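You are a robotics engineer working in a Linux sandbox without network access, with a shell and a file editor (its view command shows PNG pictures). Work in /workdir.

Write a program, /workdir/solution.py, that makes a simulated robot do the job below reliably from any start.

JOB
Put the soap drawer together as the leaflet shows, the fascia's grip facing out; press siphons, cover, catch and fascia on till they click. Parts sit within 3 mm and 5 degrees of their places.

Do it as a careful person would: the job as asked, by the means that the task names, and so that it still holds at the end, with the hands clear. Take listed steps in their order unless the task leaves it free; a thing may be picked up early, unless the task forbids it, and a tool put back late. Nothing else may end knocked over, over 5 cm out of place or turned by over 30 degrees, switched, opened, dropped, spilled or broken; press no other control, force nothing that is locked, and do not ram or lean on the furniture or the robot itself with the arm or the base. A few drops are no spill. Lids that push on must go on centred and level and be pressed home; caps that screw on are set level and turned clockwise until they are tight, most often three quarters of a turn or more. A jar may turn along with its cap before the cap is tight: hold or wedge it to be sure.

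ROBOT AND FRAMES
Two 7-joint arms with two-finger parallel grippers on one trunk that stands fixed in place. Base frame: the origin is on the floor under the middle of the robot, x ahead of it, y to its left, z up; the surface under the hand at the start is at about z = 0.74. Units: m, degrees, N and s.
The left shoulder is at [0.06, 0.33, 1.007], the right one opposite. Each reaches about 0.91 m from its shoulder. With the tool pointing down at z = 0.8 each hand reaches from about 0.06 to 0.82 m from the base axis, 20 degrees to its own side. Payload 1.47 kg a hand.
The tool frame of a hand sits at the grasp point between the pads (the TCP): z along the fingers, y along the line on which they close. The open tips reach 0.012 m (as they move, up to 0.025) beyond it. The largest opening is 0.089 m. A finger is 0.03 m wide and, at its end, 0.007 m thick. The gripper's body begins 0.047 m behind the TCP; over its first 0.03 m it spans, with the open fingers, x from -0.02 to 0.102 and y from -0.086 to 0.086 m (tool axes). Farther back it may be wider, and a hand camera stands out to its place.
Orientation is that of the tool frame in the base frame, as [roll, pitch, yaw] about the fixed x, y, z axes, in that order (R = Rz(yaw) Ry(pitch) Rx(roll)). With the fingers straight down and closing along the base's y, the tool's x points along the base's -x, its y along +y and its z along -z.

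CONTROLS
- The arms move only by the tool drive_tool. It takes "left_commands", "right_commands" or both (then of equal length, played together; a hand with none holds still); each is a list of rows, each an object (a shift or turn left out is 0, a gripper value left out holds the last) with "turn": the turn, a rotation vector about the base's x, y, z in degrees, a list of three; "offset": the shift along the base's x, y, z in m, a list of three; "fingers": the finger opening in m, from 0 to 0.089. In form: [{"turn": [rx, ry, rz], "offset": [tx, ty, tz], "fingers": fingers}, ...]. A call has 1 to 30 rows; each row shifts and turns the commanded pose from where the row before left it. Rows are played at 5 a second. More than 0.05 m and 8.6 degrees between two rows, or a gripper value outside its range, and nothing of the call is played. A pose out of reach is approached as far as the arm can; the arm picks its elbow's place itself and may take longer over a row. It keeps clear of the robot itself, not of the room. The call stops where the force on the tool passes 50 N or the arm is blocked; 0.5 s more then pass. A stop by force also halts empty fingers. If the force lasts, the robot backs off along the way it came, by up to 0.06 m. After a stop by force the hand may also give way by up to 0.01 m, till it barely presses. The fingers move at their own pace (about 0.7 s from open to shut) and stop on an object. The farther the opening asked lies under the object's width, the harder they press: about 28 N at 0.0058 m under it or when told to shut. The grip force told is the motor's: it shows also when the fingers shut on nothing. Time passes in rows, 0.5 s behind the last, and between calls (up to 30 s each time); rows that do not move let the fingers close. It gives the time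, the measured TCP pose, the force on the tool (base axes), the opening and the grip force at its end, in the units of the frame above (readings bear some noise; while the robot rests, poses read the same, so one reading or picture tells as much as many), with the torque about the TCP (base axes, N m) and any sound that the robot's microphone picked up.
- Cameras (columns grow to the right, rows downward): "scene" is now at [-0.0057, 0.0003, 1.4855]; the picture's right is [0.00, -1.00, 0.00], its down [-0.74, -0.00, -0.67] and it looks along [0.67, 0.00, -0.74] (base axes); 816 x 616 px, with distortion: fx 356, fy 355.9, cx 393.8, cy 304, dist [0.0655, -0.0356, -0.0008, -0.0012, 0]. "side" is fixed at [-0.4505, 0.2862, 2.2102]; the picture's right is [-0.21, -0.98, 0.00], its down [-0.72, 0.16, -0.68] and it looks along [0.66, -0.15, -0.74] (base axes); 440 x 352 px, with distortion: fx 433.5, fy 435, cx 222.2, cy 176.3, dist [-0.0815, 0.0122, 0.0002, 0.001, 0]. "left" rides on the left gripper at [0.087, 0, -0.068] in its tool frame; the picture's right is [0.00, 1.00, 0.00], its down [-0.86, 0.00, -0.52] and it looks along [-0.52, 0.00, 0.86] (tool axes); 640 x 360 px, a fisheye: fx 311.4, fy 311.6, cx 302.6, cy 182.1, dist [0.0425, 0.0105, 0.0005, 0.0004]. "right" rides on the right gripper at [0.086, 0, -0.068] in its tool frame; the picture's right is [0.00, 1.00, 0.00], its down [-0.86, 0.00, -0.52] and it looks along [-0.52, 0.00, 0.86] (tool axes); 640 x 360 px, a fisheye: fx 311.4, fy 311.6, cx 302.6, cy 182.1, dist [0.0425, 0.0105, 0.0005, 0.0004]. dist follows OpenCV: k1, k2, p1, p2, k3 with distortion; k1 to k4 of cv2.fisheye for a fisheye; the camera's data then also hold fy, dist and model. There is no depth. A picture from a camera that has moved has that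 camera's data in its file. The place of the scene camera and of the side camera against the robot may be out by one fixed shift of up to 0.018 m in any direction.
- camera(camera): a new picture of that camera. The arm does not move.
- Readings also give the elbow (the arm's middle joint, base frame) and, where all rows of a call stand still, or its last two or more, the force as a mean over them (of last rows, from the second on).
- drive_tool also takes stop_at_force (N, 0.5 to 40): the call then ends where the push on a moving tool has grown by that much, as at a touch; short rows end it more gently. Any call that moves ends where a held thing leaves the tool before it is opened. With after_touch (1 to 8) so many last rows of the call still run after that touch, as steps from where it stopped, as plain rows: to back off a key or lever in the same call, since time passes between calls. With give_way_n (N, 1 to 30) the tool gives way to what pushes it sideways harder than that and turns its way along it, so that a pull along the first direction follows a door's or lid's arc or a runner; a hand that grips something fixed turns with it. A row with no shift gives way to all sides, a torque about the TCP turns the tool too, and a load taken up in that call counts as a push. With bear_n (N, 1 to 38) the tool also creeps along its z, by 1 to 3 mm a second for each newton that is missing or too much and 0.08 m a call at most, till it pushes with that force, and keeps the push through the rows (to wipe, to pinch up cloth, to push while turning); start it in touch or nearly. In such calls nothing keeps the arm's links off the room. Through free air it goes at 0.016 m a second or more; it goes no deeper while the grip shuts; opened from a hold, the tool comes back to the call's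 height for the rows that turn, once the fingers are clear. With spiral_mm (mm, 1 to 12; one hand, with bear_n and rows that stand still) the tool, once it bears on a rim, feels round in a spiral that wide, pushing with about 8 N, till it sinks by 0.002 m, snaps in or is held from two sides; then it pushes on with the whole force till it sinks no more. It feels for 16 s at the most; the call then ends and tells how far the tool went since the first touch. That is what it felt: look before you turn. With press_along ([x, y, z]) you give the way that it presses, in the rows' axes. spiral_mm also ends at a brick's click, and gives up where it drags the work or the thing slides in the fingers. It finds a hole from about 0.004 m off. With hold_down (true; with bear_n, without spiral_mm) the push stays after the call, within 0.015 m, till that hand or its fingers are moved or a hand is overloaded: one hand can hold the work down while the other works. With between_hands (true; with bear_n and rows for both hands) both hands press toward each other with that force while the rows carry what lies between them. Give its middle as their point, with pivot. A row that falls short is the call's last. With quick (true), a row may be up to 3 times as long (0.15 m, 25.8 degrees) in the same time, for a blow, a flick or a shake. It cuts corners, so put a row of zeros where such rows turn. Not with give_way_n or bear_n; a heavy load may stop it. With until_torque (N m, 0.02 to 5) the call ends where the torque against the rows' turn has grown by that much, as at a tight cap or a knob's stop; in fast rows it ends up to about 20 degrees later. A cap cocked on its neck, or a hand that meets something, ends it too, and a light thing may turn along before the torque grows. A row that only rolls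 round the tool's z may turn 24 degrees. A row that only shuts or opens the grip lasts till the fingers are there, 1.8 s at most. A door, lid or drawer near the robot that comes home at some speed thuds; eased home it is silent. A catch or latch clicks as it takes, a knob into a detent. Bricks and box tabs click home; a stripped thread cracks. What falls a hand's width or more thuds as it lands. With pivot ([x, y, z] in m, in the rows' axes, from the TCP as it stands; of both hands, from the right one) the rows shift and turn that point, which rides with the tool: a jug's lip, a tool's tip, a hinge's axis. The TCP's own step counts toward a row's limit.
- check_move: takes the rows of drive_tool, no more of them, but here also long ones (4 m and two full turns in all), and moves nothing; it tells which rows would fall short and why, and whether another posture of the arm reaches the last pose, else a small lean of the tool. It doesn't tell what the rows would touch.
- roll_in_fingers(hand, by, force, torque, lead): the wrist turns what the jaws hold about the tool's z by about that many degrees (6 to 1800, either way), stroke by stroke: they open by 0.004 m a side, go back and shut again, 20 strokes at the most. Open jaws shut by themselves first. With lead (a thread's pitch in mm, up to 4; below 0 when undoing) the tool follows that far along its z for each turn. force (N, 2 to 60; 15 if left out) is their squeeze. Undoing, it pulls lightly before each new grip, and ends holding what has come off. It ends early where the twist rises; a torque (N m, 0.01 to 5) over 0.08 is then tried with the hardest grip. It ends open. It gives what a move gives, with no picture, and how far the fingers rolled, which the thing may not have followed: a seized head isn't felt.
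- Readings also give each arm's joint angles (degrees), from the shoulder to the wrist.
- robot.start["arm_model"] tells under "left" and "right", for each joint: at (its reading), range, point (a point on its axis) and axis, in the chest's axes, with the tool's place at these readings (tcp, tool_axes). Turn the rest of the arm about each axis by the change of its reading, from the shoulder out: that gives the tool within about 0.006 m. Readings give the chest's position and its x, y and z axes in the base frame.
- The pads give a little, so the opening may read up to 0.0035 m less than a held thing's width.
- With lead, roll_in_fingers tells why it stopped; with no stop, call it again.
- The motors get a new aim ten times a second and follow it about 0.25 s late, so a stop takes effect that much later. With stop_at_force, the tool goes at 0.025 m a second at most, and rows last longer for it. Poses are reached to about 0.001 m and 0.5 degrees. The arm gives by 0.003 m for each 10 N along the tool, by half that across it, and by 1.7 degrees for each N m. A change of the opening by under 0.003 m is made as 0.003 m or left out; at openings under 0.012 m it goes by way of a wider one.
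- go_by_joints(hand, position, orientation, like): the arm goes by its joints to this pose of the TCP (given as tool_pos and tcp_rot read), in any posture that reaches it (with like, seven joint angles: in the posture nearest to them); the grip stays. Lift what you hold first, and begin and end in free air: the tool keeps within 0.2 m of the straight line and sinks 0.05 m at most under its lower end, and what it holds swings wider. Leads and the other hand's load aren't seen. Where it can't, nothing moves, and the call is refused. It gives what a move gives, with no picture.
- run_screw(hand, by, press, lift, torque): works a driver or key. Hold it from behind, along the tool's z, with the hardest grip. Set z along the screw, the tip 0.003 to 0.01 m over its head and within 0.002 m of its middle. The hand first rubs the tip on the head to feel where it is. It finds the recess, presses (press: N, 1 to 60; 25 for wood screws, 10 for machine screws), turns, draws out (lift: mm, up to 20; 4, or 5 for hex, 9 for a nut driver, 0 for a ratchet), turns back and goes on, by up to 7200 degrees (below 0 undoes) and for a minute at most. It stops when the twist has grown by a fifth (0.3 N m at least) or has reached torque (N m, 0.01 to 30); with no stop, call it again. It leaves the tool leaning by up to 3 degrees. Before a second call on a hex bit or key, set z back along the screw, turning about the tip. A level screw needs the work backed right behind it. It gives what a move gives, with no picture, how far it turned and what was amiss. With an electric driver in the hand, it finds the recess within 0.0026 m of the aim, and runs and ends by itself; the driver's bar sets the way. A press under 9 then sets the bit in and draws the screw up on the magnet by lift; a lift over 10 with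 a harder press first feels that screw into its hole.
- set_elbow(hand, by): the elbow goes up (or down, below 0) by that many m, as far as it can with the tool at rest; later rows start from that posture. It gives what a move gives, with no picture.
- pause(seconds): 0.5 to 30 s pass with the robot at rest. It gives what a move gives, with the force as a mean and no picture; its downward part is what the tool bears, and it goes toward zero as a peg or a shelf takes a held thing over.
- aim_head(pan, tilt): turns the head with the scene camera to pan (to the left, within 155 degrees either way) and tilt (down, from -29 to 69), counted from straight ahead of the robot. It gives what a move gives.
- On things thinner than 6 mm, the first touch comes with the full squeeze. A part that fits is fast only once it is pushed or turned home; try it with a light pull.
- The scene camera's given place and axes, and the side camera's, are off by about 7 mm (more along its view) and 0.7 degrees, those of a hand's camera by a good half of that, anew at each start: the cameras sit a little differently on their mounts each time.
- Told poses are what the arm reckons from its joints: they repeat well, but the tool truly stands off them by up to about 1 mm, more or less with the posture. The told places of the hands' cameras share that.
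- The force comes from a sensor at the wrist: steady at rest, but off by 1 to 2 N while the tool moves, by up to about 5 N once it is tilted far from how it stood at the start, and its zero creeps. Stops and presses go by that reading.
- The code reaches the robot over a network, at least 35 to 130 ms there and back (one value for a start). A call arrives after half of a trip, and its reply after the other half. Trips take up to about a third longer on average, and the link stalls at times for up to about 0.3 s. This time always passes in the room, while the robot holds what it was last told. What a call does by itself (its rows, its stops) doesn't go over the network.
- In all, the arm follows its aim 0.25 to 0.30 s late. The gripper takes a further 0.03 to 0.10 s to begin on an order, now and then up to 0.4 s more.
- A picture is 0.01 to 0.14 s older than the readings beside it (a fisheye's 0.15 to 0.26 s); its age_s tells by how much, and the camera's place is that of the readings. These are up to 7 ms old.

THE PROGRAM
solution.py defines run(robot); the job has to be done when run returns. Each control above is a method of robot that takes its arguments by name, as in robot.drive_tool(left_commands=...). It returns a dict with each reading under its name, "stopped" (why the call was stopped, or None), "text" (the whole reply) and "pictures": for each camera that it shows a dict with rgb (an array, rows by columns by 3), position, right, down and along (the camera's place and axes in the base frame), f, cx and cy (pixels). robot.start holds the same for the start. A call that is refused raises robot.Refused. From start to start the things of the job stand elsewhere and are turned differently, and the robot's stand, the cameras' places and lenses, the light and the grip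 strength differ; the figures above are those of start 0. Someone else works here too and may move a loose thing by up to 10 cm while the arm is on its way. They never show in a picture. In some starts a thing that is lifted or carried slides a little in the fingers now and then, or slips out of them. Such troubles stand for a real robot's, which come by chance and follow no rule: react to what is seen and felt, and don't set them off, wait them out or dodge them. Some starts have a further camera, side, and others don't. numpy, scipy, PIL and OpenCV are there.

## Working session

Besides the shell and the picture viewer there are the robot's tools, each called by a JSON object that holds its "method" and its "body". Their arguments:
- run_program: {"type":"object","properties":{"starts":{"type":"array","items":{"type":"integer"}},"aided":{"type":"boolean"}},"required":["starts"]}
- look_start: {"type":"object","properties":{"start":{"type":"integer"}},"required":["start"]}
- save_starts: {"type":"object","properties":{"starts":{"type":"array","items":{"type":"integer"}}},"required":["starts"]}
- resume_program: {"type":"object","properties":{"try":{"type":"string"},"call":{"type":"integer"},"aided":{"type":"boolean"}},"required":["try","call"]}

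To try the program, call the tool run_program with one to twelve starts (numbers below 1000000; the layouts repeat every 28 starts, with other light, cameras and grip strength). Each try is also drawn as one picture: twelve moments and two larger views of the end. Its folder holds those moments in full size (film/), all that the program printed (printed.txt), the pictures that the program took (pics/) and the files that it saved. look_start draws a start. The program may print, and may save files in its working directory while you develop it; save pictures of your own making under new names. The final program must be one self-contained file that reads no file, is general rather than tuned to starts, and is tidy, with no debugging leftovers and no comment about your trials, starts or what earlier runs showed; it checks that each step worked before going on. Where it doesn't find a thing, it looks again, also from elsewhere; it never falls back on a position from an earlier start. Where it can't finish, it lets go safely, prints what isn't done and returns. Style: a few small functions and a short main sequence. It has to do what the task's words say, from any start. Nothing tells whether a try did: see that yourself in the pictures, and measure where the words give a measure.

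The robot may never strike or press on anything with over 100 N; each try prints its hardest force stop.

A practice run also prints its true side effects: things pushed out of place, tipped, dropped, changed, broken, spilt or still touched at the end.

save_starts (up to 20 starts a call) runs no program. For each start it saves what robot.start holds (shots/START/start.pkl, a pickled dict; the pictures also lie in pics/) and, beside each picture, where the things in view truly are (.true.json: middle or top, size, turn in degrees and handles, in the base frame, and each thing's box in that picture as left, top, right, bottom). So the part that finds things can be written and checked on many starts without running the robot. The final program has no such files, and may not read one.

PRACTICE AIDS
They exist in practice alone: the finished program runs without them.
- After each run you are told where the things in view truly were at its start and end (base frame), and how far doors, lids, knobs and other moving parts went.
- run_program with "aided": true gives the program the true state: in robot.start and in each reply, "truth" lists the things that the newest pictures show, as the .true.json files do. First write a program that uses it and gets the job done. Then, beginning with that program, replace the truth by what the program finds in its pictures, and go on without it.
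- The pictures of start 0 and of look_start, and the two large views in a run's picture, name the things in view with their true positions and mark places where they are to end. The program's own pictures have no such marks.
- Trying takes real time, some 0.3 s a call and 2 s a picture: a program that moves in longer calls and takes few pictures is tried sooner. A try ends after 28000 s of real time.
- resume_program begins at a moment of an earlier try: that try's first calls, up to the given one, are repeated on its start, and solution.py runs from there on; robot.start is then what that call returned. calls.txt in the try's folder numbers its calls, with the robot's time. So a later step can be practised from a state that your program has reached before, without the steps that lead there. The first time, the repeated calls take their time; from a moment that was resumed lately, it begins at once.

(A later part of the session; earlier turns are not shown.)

```bash
cd /workdir; wc -l src/*.py; cat dev/build.sh; cat dev/dbg.py; cat src/a_geometry.py src/b_things.py
```

```text
  106 src/a_geometry.py
   94 src/b_things.py
  290 src/c_vision.py
  183 src/d_arm.py
  167 src/e_travel.py
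  177 src/f_find.py
  225 src/g_plan.py
  277 src/h_job.py
 1519 total
#!/bin/bash
# build.sh [files...] : development build;  build.sh final : the clean program
cd /workdir
if [ "$1" = final ]; then cat src/[a-z]_*.py > solution.py; else cat src/[a-z]_*.py "$@" dev/dbg.py > solution.py; fi
python3 -m py_compile solution.py && wc -l solution.py


# ---- development wrapper
import pickle as _pk, time as _tm, traceback as _tb, inspect as _in
np.set_printoptions(precision=1,suppress=True,linewidth=170)
_LOG=[]; _T0=_tm.time(); _STATE={'calls':0}; _OUT=[]
_TN={'shell':'soap drawer shell','gate':'liquid gate','divider':'prewash divider','cover':'softener cover','catch':'release catch','fascia':'drawer fascia','block':'slotted block'}
def dbg(*a):
    b=_STATE.get('bench'); r=b.arms[0].readings if b else {}
    line=' '.join(['[%3.0f|c%d|p%d]'%(r.get('clock',0),_STATE['calls'],len(_LOG)-1)]+[('%.2f'%x if isinstance(x,(float,np.floating)) else str(x)) for x in a])
    with open('log.txt','a') as f: f.write(line+'\n')
def pz(T):
    return '(%.1f %.1f %.1f | %.1f %.1f %.1f)'%(*T[:3,3],*Rotation.from_matrix(T[:3,:3]).as_euler('zyx',degrees=True)[::-1])
def _lean(T): return np.degrees(np.arccos(min(1,-T[2,2])))
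def _show(m): return m and '%s c%.1f lean %.0f>%.0f w%.0f g%.1f at(%.0f,%.0f)'%(m.arm.side[0],m.cost,_lean(m.grasp.tool),_lean(m.target@inv(m.grasp.hold)),m.grasp.width,m.grasp.cost,*m.target[:2,3])
def _truth(name):
    for o in _STATE.get('truth') or []:
        if o['name']==_TN.get(name,name): return 'true(%.0f %.0f %.0f y%.0f t%.0f)'%(*(np.array(o['centre'])*1000-(0,0,740)),o['yaw'],o['tilt'])
    return ''
def _wrap(name,before=None,after=None,owner=None):
    f=getattr(owner,name) if owner else globals().get(name)
    if f is None: return
    def g(*a,**k):
        s=before(*a,**k) if before else None
        r=f(*a,**k)
        if after: after(r,s,*a,**k)
        return r
    setattr(owner,name,g) if owner else globals().__setitem__(name,g)
def _bench(r,s,self,robot): _STATE['bench']=self
_wrap('__init__',after=_bench,owner=Bench)
def _shot(r,s,self,arm,picture):
    b=_STATE['bench']; self.index=len(_LOG)
    tag=[f.function for f in _in.stack(0)[1:12] if f.function not in('g','_shot','snap','__init__','look')][0]
    _LOG.append(dict(tag=tag,cam=arm.side,pic=picture,mount=arm.mount.copy(),table=arm.table,colour=arm.table_colour,poses=dict(b.poses),seated=dict(b.seated),
        held=arm.held and (arm.held.name,arm.held.hold.copy()),truth=arm.readings.get('truth'),state={k:v for k,v in arm.readings.items() if k not in('pictures','arm_model','text','truth')}))
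_wrap('__init__',after=_shot,owner=Shot)
def _call(r,s,self,control,**k):
    _STATE['calls']+=1
    if r.get('truth'): _STATE['truth']=r['truth']
    with open('replies.txt','a') as f: f.write('#%d %s %s %s\n%s\n'%(_STATE['calls'],self.side,control,{a:(b if 'commands' not in a else len(b)) for a,b in k.items()},r['text']))
    snd=[l for l in r['text'].splitlines() if 'sound' in l or 'heard' in l or 'microphone' in l]
    if r.get('stopped') and 'as much as was asked' not in r['stopped'] or snd: dbg('   ',self.side,control,'stopped:',str(r.get('stopped'))[:110],snd or '')
_wrap('call',after=_call,owner=Arm)
def _cf(r,s,self,poses):
    _STATE['calls']+=1
    if not r: dbg('    cannot follow',self.side,pz(poses[-1]),self.joints)
_wrap('can_follow',after=_cf,owner=Arm)
def _upd(r,s,bench,name,shots,area):
    dbg('  see',name,' | '.join('s%.2f e%.1f up%.0f'%(o.support,o.evidence,o.pose[2,2]) for o in r),r and '(%.1f %.1f) y%.0f'%(*KINDS[name].centre(r[0].pose)[:2],np.degrees(np.arctan2(r[0].pose[1,0],r[0].pose[0,0]))),'sure' if name in bench.sure else '',_truth(name))
_wrap('update',after=_upd)
_wrap('fit_mount',after=lambda r,s,bench,arm,shots: dbg('mount',arm.side,r,len(shots),pz(arm.mount),'table %.2f'%arm.table,pz(bench.poses['shell']),'sup',_STATE['support']))
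def _fit(r,s,*a): _STATE['support']=r[1]
_wrap('fit',after=_fit)
def _hold(r,s,arm,shot):
    k=KINDS[arm.held.name]; c=k.centre(arm.pose@arm.held.hold); tl=np.degrees(np.arccos((arm.pose@arm.held.hold)[2,2]))
    dbg('  hold',arm.held.name,'w%.1f'%arm.opening,'s',*_STATE['sups'][:2],'max %.2f'%max(_STATE['sups']),'d',k.centre(arm.held.hold)-k.centre(s),difference(s,arm.held.hold)[1],'est(%.0f %.0f %.0f t%.0f)'%(*c,tl),_truth(arm.held.name))
_wrap('check_hold',before=lambda arm,shot: (_STATE.__setitem__('sups',[]),arm.held.hold.copy())[1],after=_hold)
def _ref(r,s,kind,shots,pose,boxes,spread=None,*a):
    _STATE.setdefault('sups',[]).append(r[1])
    if spread is not None and spread not in (ON_TABLE,SETTLED,SLID) and kind is not KINDS['leaflet']: dbg('  refit s%.2f'%r[1],*difference(pose,r[0]))
_wrap('refine',after=_ref)
_wrap('line_up',after=lambda r,s,*a: _STATE.__setitem__('goal',r))
def _touch(r,s,arm,goal,force,*a):
    if r or force>7: dbg('  touch %.0fN'%force,r,'z %.1f'%arm.pose[2,3],'from goal %s'%(arm.pose[:3,3]-_STATE['goal'][:3,3]) if 'goal' in _STATE and norm(arm.pose[:2,3]-_STATE['goal'][:2,3])<20 else 'left %.1f'%(arm.pose[2,3]-goal[2,3]),'SNAP'*('snap' in arm.heard))
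_wrap('touch',after=_touch)
_wrap('swing',before=lambda self,*a: dbg('  swing',self.side,self.joints),owner=Arm)
_wrap('press_on_top',after=lambda r,*a: dbg('TOP PRESS',r))
_wrap('carry_out',before=lambda b,m: dbg('MOVE',m.grasp.name,_show(m)))
_wrap('insert',before=lambda b,m: dbg('INSERT',m.grasp.name,_show(m)),after=lambda r,s,b,m: (m.arm.snap(),dbg('DONE',m.grasp.name,'DOUBT'*(m.grasp.name in b.doubtful),_truth(m.grasp.name),_truth('shell'))))
_wrap('hand_over',before=lambda b,u,d: dbg('HAND',_show(u),'/',_show(d)))
_wrap('drag',before=lambda b,n,arm,tool,pull: dbg('DRAG',n,arm.side,pz(tool),pull[:2,3]))
def _failed(r,s,self,*a): dbg('!! Failed:',*a)
_wrap('__init__',after=_failed,owner=Failed)
_run=run
def run(robot):
    try: _run(robot)
    except BaseException as e:
        dbg('CRASH',_tb.format_exc()); print('CRASH',repr(e))
    finally:
        dbg('END real %.0f cpu %.0f'%(_tm.time()-_T0,_tm.process_time()))
        _pk.dump(_LOG,open('log.pkl','wb'))
"""Assemble the soap drawer with two arms and their hand cameras.

Lengths are in mm and angles in degrees. Poses are 4 x 4 matrices in the base
frame, lowered so that the table top is z = 0. A part's own frame has its origin
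under its middle and the axes of the shell it is seated in: x across, y to the back.
"""
from dataclasses import dataclass, field, replace
from itertools import islice, product

import cv2
import numpy as np
from numpy.linalg import inv, norm
from scipy.spatial.transform import Rotation


class Failed(Exception):
    """A step did not work out; the caller may try it in another way."""


# ---------------------------------------------------------------- geometry

def twist(v):
    """The pose made of a shift v[:3] and a rotation vector v[3:]."""
    pose = np.eye(4)
    pose[:3, :3] = Rotation.from_rotvec(np.radians(v[3:6])).as_matrix()
    pose[:3, 3] = v[:3]
    return pose


def shift(x=0.0, y=0.0, z=0.0):
    pose = np.eye(4)
    pose[:3, 3] = x, y, z
    return pose


def turn(x=0.0, y=0.0, z=0.0):
    return twist([0, 0, 0, x, y, z])


def apply(pose, points):
    return np.asarray(points, float) @ np.swapaxes(pose[..., :3, :3], -1, -2) + pose[..., None, :3, 3]


def unit(v):
    return v / (norm(v, axis=-1, keepdims=True) + 1e-12)


def difference(a, b):
    """The shift and the rotation vector, in base axes, that lead from pose a to pose b."""
    spin = Rotation.from_matrix(b[..., :3, :3] @ np.swapaxes(a[..., :3, :3], -1, -2))
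    return b[..., :3, 3] - a[..., :3, 3], spin.as_rotvec(degrees=True)


def apart(a, b):
    """How far apart two poses are, as (distance, angle)."""
    return tuple(norm(part, axis=-1) for part in difference(a, b))


def box(x, y, z):
    """The corners of a box; each argument is a pair of limits, or a size about zero."""
    spans = [s if np.ndim(s) else (-s / 2, s / 2) for s in (x, y, z)]
    return np.array(list(product(*spans)), float)


def rod(diameter, z):
    angles = np.linspace(0, 2 * np.pi, 24, endpoint=False)
    return np.array([(diameter / 2 * np.cos(a), diameter / 2 * np.sin(a), h) for a in angles for h in z])


def skin(solids, spacing):
    """Points spread through the boxes around these solids."""
    return np.array([point for s in solids for point in product(
        *(np.linspace(low, high, 2 + int((high - low) / spacing)) for low, high in zip(s.min(0), s.max(0))))])


def bounds(pose, solids, margin=0.0):
    """Solids as the boxes that the tests below take: (inverse pose, low corner, high corner)."""
    return [(inv(pose), s.min(0) - margin, s.max(0) + margin) for s in solids]


def gap(points, boxes):
    """The distance from each point to the nearest box; below zero inside one."""
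    nearest = np.full(points.shape[:-1], 1e3)
    for to_box, low, high in boxes:
        local = points @ to_box[:3, :3].T + to_box[:3, 3]
        out = np.maximum(low - local, local - high)
        nearest = np.minimum(nearest, norm(np.maximum(out, 0), axis=-1) + np.minimum(out.max(-1), 0))
    return nearest


def hidden(eye, points, boxes):
    """Whether a box lies on the line from the eye to each point."""
    hit = np.zeros(len(points), bool)
    for to_box, low, high in boxes:
        start = apply(to_box, np.atleast_2d(eye))
        ray = apply(to_box, points) - start + 1e-9
        a, b = (low - start) / ray, (high - start) / ray
        hit |= np.maximum(np.minimum(a, b).max(1), 0) < np.minimum(np.maximum(a, b).min(1), 1)
    return hit


def ramp(value, low, high):
    return np.clip((value - low) / (high - low), 0, 1)


DOWN = turn(y=180)


# ---------------------------------------------------------------- the things

UPRIGHT = np.eye(4)
ON_FRONT, ON_SIDE, ON_HEAD = turn(x=90), turn(y=90), turn(x=180)
RIM = 51


@dataclass
class Kind:
    """What a thing looks like, how it can lie, how it is gripped and where it belongs."""
    tone: str                                       # the picture channel in which it stands out
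    solids: list                                    # convex pieces; the last one is its handle
    rests: list = field(default_factory=lambda: [UPRIGHT])
    symmetry: int = 2                               # how many turns about its z leave it the same
    rounding: float = 0.0                           # radius of its edges
    outlined: bool = True                           # whether its silhouette is of use
    faces: list = field(default_factory=list)       # flat shapes: (corners, +1 in tone or -1 not)
    holes: list = field(default_factory=list)       # dark openings: (middle, normal, half sizes)
    bulk: list = None                               # the boxes to keep clear of, if not the solids
    pinch: int = 0                                  # the axis along which the fingers best close
    depth: float = 15.0                             # how far they reach down its handle
    seat: tuple = None                              # its place in the shell
    clicks: bool = True

    def __post_init__(self):
        self.bulk = self.bulk or self.solids
        corners = np.vstack(self.solids)
        self.middle, self.size = (corners.min(0) + corners.max(0)) / 2, np.ptp(corners, axis=0).max()
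        self.turns = np.array([turn(z=360 * k / self.symmetry) for k in range(self.symmetry)])

    def resting(self, rest, x=0.0, y=0.0, yaw=0.0):
        """Its pose when it lies in this way on the table, its middle over (x, y)."""
        middle, lowest = apply(rest, [self.middle])[0], apply(rest, np.vstack(self.solids))[:, 2].min()
        return shift(x, y) @ turn(z=yaw) @ shift(-middle[0], -middle[1], -lowest) @ rest

    def centre(self, pose):
        return apply(pose, [self.middle])[..., 0, :]

    def alike(self, a, b, distance=15, angle=30):
        """Whether two poses of it are much the same."""
        return norm(self.centre(a) - self.centre(b)) < distance and apart(a @ self.turns, b)[1].min() < angle


def siphon(tone, diameter, bore, y):
    body = np.vstack([rod(diameter, (0, 34.5)), rod(diameter - 3, (36.5,))])
    return Kind(tone, [body], [ON_FRONT, UPRIGHT, ON_HEAD], symmetry=24, seat=(6, y, 8),
                holes=[((0, 0, 0), (0, 0, -1), (bore / 2, bore / 2, 0))])


def plate(tone, width, x, y):
    marks = [(box(24, (side, side), (z - 0.8, z + 0.8)), -1) for side in (-2, 2) for z in (18, 27, 36)]
    return Kind(tone, [box(width, 4, (2.5, 46)), box(28, 6, (46, 67.3))], [ON_FRONT], faces=marks, seat=(x, y, 4),
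                clicks=False)


def leaflet():
    steps = [box(424, (38 * k, 152), (0, 66 * k + 66)) for k in range(4)]
    return Kind("grey", [apply(turn(x=-30), box(424, (0, 3), (0, 305)))], symmetry=1, bulk=steps)


def shell():
    rim = [box((x - 1.5, x + 1.5), 214, (RIM, RIM)) for x in (-83.5, -20.5, 32.5, 83.5)]
    rim += [box(x, (y - 1.5, y + 1.5), (RIM, RIM)) for x, y in ((170, -108.5), (170, 108.5), ((-19, 31), 1.5))]
    bulk = [box(x, y, (0, RIM)) for x, y in (((-85, -19), 220), ((31, 85), 220), (62, (-110, -107)), (62, (82, 110)),
                                             ((-19, 31), (0, 3)))]
    return Kind("rim", [box(170, 220, (0, RIM)), bulk[-1]], symmetry=1, outlined=False, pinch=1,
                faces=[(face, 1) for face in rim], bulk=[box(170, (-134, -110), (0, 33)), *bulk])


def cover():
    stripes = [(box(34, (y - 1.5, y + 1.5), (10, 10)), -1) for y in (-44, -37, -30, 30, 37, 44)]
    return Kind("pale", [box(55, 111, (0, 10)), box(12, 40, (10, 26))], outlined=False, depth=12,
                faces=[(box(55, 111, (10, 10)), 1), *stripes], seat=(6, -53.5, 43))


KINDS = {
    "leaflet": leaflet(),
    "shell": shell(),
    "block": Kind("wood", [box(80, 90, (0, 18))], rounding=1.5),
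    "gate": plate("teal", 59, -52, 30),
    "divider": plate("dull", 47, 58, -10),
    "cover": cover(),
    "fascia": Kind("white", [box(190, 22, (0, 72))], [turn(x=87), UPRIGHT], symmetry=1, rounding=3, pinch=1, depth=17,
                   holes=[((x, 0, 0), (0, 0, -1), (10.5, 3.5, 0)) for x in (-55, 55)], seat=(0, -122, 3)),
    "green siphon": siphon("green", 24, 15, 42),
    "blue siphon": siphon("blue", 20, 11, -52),
    "catch": Kind("orange", [box(24, 18, (0, 25))], [ON_FRONT, UPRIGHT, ON_HEAD, ON_SIDE], rounding=1, depth=9,
                  holes=[((0, 0, 0), (0, 0, -1), (7.5, 4.5, 0))], seat=(6, 95, 37)),
}
ORDER = ["green siphon", "blue siphon", "divider", "gate", "cover", "catch", "fascia"]
PLATES = ("gate", "divider")
SLOTS = [shift(0, y, 4) for y in (-22, 22)]
```

```bash
cd /workdir; cat src/c_vision.py
```

```text
# ---------------------------------------------------------------- vision

# Colours as (log red/green, log blue/green), counted from the colour of the table.
COLOURS = {"green": (-0.44, -0.55), "blue": (-0.37, 0.28), "teal": (-0.74, -0.14), "orange": (0.77, -0.99),
           "wood": (0.35, -0.49), "grey": (0.19, -0.18)}
ON_TABLE = (5, 5, 0, 0, 0, 10)


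class Shot:
    """A picture of a hand camera, with the pose of the hand that took it."""

    def __init__(self, arm, picture):
        self.arm, self.lens, self.tool, self.opening = arm, picture, arm.pose, arm.opening
        self.told = shift(*np.multiply(picture["position"], 1000))
        self.told[:3, :3] = Rotation.from_matrix(
            np.transpose([picture["right"], picture["down"], picture["along"]])).as_matrix()
        self.rgb = picture["rgb"].astype(np.float32)
        self.fingers = bounds(self.tool, finger_solids(self.opening))
        self.tones = {}

    @property
    def camera(self):
        return shift(z=-self.arm.table) @ self.told @ self.arm.mount

    def project(self, points, to_camera=None):
        """The pixels of points; they are in the base frame unless `to_camera` tells otherwise."""
        x, y, z = apply(inv(self.camera) if to_camera is None else to_camera, points).T
        radius = np.hypot(x, y) + 1e-9
        angle = np.arctan2(radius, z)
        scale = angle * np.polyval([*self.lens["dist"][3::-1], 1], angle ** 2) / radius
        return np.stack([self.lens["f"] * x * scale + self.lens["cx"],
                         self.lens["fy"] * y * scale + self.lens["cy"]], -1)

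    def shows(self, points, boxes=()):
        """Which points are inside the picture, and not behind the fingers or these boxes."""
        pixels = self.project(points)
        inside = ((pixels > 4) & (pixels < np.subtract(self.rgb.shape[1::-1], 5))).all(1)
        return inside & ~hidden(self.camera[:3, 3], points, [*self.fingers, *boxes])

    def tone(self, name):
        """How much each pixel has the look of that name, from 0 to 1."""
        if name not in self.tones:
            self.tones[name] = self.make_tone(name).astype(np.float32)
        return self.tones[name]

    def make_tone(self, name):
        if name == "log":
            return np.log(cv2.GaussianBlur(self.rgb, (0, 0), 0.7) + 4)
        if name == "light":
            return self.tone("log")[..., 1]
        if name == "chroma":
            chroma = self.tone("log")[..., ::2] - self.tone("light")[..., None]
            return chroma - self.arm.table_colour
        if name == "table":
            return ramp(norm(self.tone("chroma"), axis=-1), 0.16, 0.08)
        if name == "table light":
            weight = cv2.resize(self.tone("table"), None, fx=1 / 8, fy=1 / 8, interpolation=cv2.INTER_AREA) + 1e-4
            light = cv2.resize(self.tone("light"), weight.shape[::-1], interpolation=cv2.INTER_AREA)
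            local = cv2.GaussianBlur(weight * light, (0, 0), 10) / cv2.GaussianBlur(weight, (0, 0), 10)
            return self.tone("light") - cv2.resize(local, self.rgb.shape[1::-1])
        if name == "pale":
            return ramp(self.tone("table light"), -0.25, 0.35) * ramp(norm(self.tone("chroma") - (-0.06, 0.04), axis=-1), 0.22, 0.1)
        if name == "white":
            return self.tone("grey") * ramp(self.tone("table light"), -0.6, 0.3)
        if name == "dull":
            bluish = np.interp(cv2.GaussianBlur(self.tone("grey"), (0, 0), 0.7), (0.1, 0.5, 0.72, 0.95), (0, 1, 1, 0.3))
            return bluish * ramp(self.tone("table light"), 0.6, 0.2) * (1 - self.tone("rim"))
        if name == "rim":
            ridge = cv2.morphologyEx(self.tone("light"), cv2.MORPH_TOPHAT, np.ones((13, 13), np.uint8))
            return ramp(ridge, 0, 0.7) * ramp(cv2.dilate(self.tone("grey"), np.ones((5, 5), np.uint8)), 0.2, 0.6)
        colour = np.array(COLOURS[name])
        share = self.tone("chroma") @ colour / (colour @ colour)
        off = norm(self.tone("chroma") - np.clip(share, 0, 1.3)[..., None] * colour, axis=-1)
        return np.clip(share, 0, 1) * np.exp(-(off / (0.06 + 0.25 * norm(colour))) ** 2)


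def sample(image, pixels):
    pixels = np.asarray(pixels, np.float32)
    return cv2.remap(image, pixels[..., 0], pixels[..., 1], cv2.INTER_LINEAR, borderMode=cv2.BORDER_REPLICATE)


def table_colour(shot):
    """The commonest bluish colour of a picture, as the measure for all other colours."""
    chroma = (shot.tone("log")[..., ::2] - shot.tone("light")[..., None]).reshape(-1, 2)[::7]
    bluish = chroma[chroma[:, 1] - chroma[:, 0] >= np.percentile(chroma[:, 1] - chroma[:, 0], 80) - 0.1]
    return np.median(bluish, 0)


def hull_samples(corners, eye, spacing):
    """Points along the outline of a convex shape as the eye sees it, with tangents and outward normals."""
    ahead = unit(corners.mean(0) - eye)
    across = unit(np.cross(ahead, (0.3, 0.5, 0.8)))
    flat = (corners - eye) @ np.transpose([across, np.cross(ahead, across)]) / ((corners - eye) @ ahead)[:, None]
    ring = corners[cv2.convexHull(np.float32(1000 * flat), returnPoints=False).ravel()]
    sides = np.roll(ring, -1, 0) - ring
    counts = np.maximum(1, np.round(norm(sides, axis=1) / spacing)).astype(int)
    shares = np.concatenate([(np.arange(n) + 0.5) / n for n in counts])[:, None]
    sides = np.repeat(sides, counts, 0)
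    points = np.repeat(ring, counts, 0) + shares * sides
    outward = unit(np.cross(sides, points - eye))
    return points, unit(sides), outward * np.sign(((points - corners.mean(0)) * outward).sum(1))[:, None]


def outline(kind, eye):
    """A thing's visible edges in its own frame: points, tangents and the way into its tone."""
    spacing = max(norm(eye) / 70, np.ptp(kind.solids[0], axis=0).max() / 40)
    found = []
    for i, solid in enumerate(kind.solids if kind.outlined else []):
        core = solid - kind.rounding * np.sign(solid - solid.mean(0))
        points, tangents, outward = hull_samples(core, eye, spacing)
        points = points + kind.rounding * outward
        others = bounds(UPRIGHT, kind.solids[:i] + kind.solids[i + 1:])
        keep = ~hidden(eye, eye + 3 * (points + 0.7 * outward - eye), others)
        found.append((points[keep], tangents[keep], -outward[keep]))
    for corners, sign in kind.faces:
        points, tangents, outward = hull_samples(corners, eye, spacing)
        keep = ~hidden(eye, points + 0.5 * unit(eye - points), bounds(UPRIGHT, kind.solids))
        found.append((points[keep], tangents[keep], -sign * outward[keep]))
    return [np.vstack(part) for part in zip(*found)]


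def find_edges(shot, tone, pixels, normals, reach):
    """The offset along each normal to the best edge, and how clear that edge is (0 to 1).

    A wide search goes by the tone. A narrow one goes by plain colour, which has no bias,
    and only asks that the tone be on the right side.
    """
    steps = np.arange(-reach - 2, reach + 2.1, 0.5)
    line = pixels[:, None] + steps[:, None] * normals[:, None]
    lines = [line + k * normals[:, None, ::-1] * (1, -1) for k in (-1.3, 0, 1.3)]
    profile, middle, fitting = sum(sample(shot.tone(tone), one) for one in lines) * 3, len(steps) // 2, 1.0
    if reach <= 2:
        outside, inside = profile[:, :middle].min(1), profile[:, middle:].max(1)
        fitting = ramp(inside - outside, 0.3, 1.2) * ramp(outside, 7, 4)
        colours = sum(sample(shot.rgb, one) for one in lines) / 3
        contrast = unit(colours[:, middle + 2:middle + 6].mean(1) - colours[:, middle - 5:middle - 1].mean(1))
        profile = np.einsum("nsc,nc->ns", colours, contrast) / 20
    slope = profile[:, 4:] + profile[:, 3:-1] - profile[:, 1:-3] - profile[:, :-4]
    steps = steps[2:-2]
    best = 1 + np.argmax((slope * (1 - 0.4 * (steps / reach) ** 2))[:, 1:-1], 1)
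    before, peak, after = (slope[np.arange(len(best)), best + k] for k in (-1, 0, 1))
    fraction = np.clip((before - after) / np.minimum(before - 2 * peak + after, -1e-6) / 2, -1, 1)
    return steps[best] + fraction / 2, fitting * ramp(peak, 0.2, 0.8)


def measure(shot, kind, pose, boxes, reach):
    """The thing's edge points that the shot shows: (points, pixels, normals, offsets, clarity)."""
    to_camera = inv(shot.camera) @ pose
    points, tangents, inward = outline(kind, inv(to_camera)[:3, 3])
    shown = shot.shows(apply(pose, points), boxes)
    if shown.sum() < 4:
        return None
    points, tangents, inward = points[shown], tangents[shown], inward[shown]
    pixels = shot.project(points, to_camera)
    normals = unit(shot.project(points + 0.1 * tangents, to_camera) - pixels)[:, ::-1] * (1, -1)
    normals *= np.sign(((shot.project(points + 0.1 * inward, to_camera) - pixels) * normals).sum(1))[:, None]
    return points, pixels, normals, *find_edges(shot, kind.tone, pixels, normals, reach)


def fit(kind, shots, place, count, boxes, reaches):
    """Fits a thing's edges to the shots.

    place(x, i) gives the thing's pose for shot i from `count` unknowns x, each expected to
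    lie within about 1 of 0. Returns x and the share of the edges that were found in place.
    """
    x, support = np.zeros(count), 0.0
    for reach in reaches:
        rows, offsets, clarity = [], [], []
        for i, shot in enumerate(shots):
            seen = measure(shot, kind, place(x, i), boxes, reach)
            if seen:
                points, pixels, normals = seen[:3]
                moved = [shot.project(points, inv(shot.camera) @ place(x + 0.01 * d, i)) for d in np.eye(count)]
                rows.append(np.einsum("knc,nc->nk", moved - pixels, normals) / 0.01)
                offsets.append(seen[3])
                clarity.append(seen[4])
        if not rows:
            return x, 0.0
        rows, offsets, clarity = np.vstack(rows), np.concatenate(offsets), np.concatenate(clarity)
        step = np.zeros(count)
        for spread in np.geomspace(reach, max(0.4, reach / 8), 8):
            weights = clarity / (spread ** 2 + (offsets - rows @ step) ** 2) / 4
            step = np.linalg.solve(rows.T @ (rows * weights[:, None]) + np.eye(count), rows.T @ (weights * offsets) - x)
        x = x + step
        support = np.sum(clarity * np.exp(-(offsets - rows @ step) ** 2)) / (len(clarity) + 4)
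    return x, support


def refine(kind, shots, pose, boxes, spread=ON_TABLE, axes=np.eye(4)):
    """The pose that fits the shots best, and its support.

    `spread` tells how far it may be off along and about each of the axes.
    """
    frame = axes.copy()
    frame[:3, 3] = kind.centre(pose)
    freedom = np.diag(spread)[np.nonzero(spread)]
    nearest = min(norm(shot.camera[:3, 3] - frame[:3, 3]) for shot in shots)
    widest = np.clip(1.5 * max(spread[:3]) * shots[0].lens["f"] / nearest, 5, 24)

    def place(x, _=None):
        return frame @ twist(x @ freedom) @ inv(frame) @ pose

    x, support = fit(kind, shots, place, len(freedom), boxes, [*np.geomspace(widest, 3, 4), 3, 1.5, 1.5])
    return place(x), support


def hole_evidence(kind, shots, pose, boxes):
    """From 1 if the thing's openings are seen where this pose has them, to -1 if seen not to be there."""
    votes = []
    for shot, (middle, normal, half) in product(shots, kind.holes):
        facing = unit(apply(inv(pose), [shot.camera[:3, 3]])[0] - middle) @ normal
        around = np.array([d for d in product((-1, 0, 1), repeat=3) if np.abs(d).sum() == 1 and np.dot(d, half)])
        points = apply(pose, np.vstack([middle + 0.4 * around * half, middle + around * np.add(half, 2)]))
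        if facing > 0.3 and shot.shows(points, boxes).all():
            inside, outside = sample(shot.tone("light"), shot.project(points)[None]).reshape(2, -1)
            votes.append((facing ** 2, ramp(outside.min() - np.median(inside), 0.06, 0.16)
                          - ramp(np.median(outside) - np.median(inside), 0.13, 0.03)))
    return sum(weight * vote for weight, vote in votes) / (0.05 + sum(weight for weight, _ in votes))


def top_view(shots, tone, height, area, cell, boxes):
    """The tone on a level plane, merged from the shots, for the area (x0, y0, x1, y1)."""
    size = np.ceil(np.subtract(area[2:], area[:2]) / cell / 4).astype(int)
    x, y = np.meshgrid(*(area[k] + cell * (4 * np.arange(size[k]) + 1.5) for k in (0, 1)))
    points = np.stack([x.ravel(), y.ravel(), np.full(x.size, height)], 1)
    total, weights = 0, 1e-6
    for shot in shots:
        rays = shot.camera[:3, 3] - points
        weight = shot.shows(points, boxes) * (300 * rays[:, 2] / (rays ** 2).sum(1)) ** 3
        coarse = np.float32(np.dstack([shot.project(points).reshape(*x.shape, 2), weight.reshape(x.shape)]))
        coarse[..., 2] *= cv2.erode(np.uint8(coarse[..., 2] > 0), None)
        fine = cv2.resize(coarse, None, fx=4, fy=4)
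        total, weights = total + fine[..., 2] * sample(shot.tone(tone), fine[..., :2]), weights + fine[..., 2]
    return np.float32(total / weights)


def peaks(view, pattern, yaws, area, cell):
    """The two best places (x, y, yaw) for a pattern in a top view."""
    best, best_yaw = np.zeros_like(view), np.zeros_like(view)
    half = len(pattern) // 2
    for yaw in yaws:
        turned = cv2.warpAffine(pattern, cv2.getRotationMatrix2D((half, half), -float(yaw), 1), pattern.shape)
        score = cv2.filter2D(view, -1, turned, borderType=cv2.BORDER_CONSTANT)
        best_yaw[score > best] = yaw
        best = np.maximum(best, score)
    found, least = [], max(0.1, 0.55 * best.max())
    while len(found) < 2 and best.max() > least:
        row, column = np.unravel_index(best.argmax(), best.shape)
        found.append((area[0] + cell * column, area[1] + cell * row, best_yaw[row, column]))
        cv2.circle(best, (int(column), int(row)), half, 0, -1)
    return found


def plan_of(kind, pose, cell):
    """A thing seen from above: its tone counts for it, and that tone round about it against it."""
    half = int(max(norm(apply(pose, solid)[:, :2], axis=1).max() for solid in kind.solids) / cell) + 7
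    inside = np.zeros((2 * half + 1,) * 2, np.uint8)
    for corners, sign in [(solid, 1) for solid in kind.solids] if kind.outlined else kind.faces:
        ring = cv2.convexHull(np.int32(16 * (apply(pose, corners)[:, :2] / cell + half)))
        cv2.fillConvexPoly(inside, ring, int(sign > 0), cv2.LINE_8, 4)
    around = cv2.dilate(inside, cv2.getStructuringElement(cv2.MORPH_ELLIPSE, (11, 11))) - inside
    return np.float32(inside / inside.sum() - around / around.sum())


def guesses(kind, shots, area, boxes):
    """Rough poses of a thing that rests somewhere in the area (x0, y0, x1, y1)."""
    cell = 1.5 if kind.size < 80 else 2.0 if kind.size < 150 else 3.0
    found = []
    for rest in kind.rests:
        pose = kind.resting(rest)
        top = apply(pose, np.vstack(kind.solids))[:, 2].max()
        view = top_view(shots, kind.tone, 0.65 * top if kind.outlined else kind.faces[0][0][0, 2], area, cell, boxes)
        yaws = np.arange(0, 360 if kind.tone == "rim" else 180, 15 if kind.size < 50 else 4)
        extra = range(0, 360, {"orange": 30, "wood": 90}.get(kind.tone, 180))
        for x, y, yaw in peaks(view, plan_of(kind, pose, cell), yaws, area, cell):
            for pose in (kind.resting(rest, x, y, yaw + more) for more in extra):
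                if not any(kind.alike(pose, other, 15, 20) for other in found):
                    found.append(pose)
    return found


def leaflet_guesses(shots, area):
    """Rough poses of the leaflet, from the line on which it meets the table."""
    pattern = np.zeros((85, 85), np.float32)
    pattern[3:-3, 37:48] = -1 / 529
    pattern[8:-8, 43:48] = 1 / 345
    places = peaks(top_view(shots, "grey", 0, area, 6, []), pattern, range(-36, 37, 3), area, 6)
    return [shift(x, y) @ turn(z=yaw - 90) for x, y, yaw in places]
```

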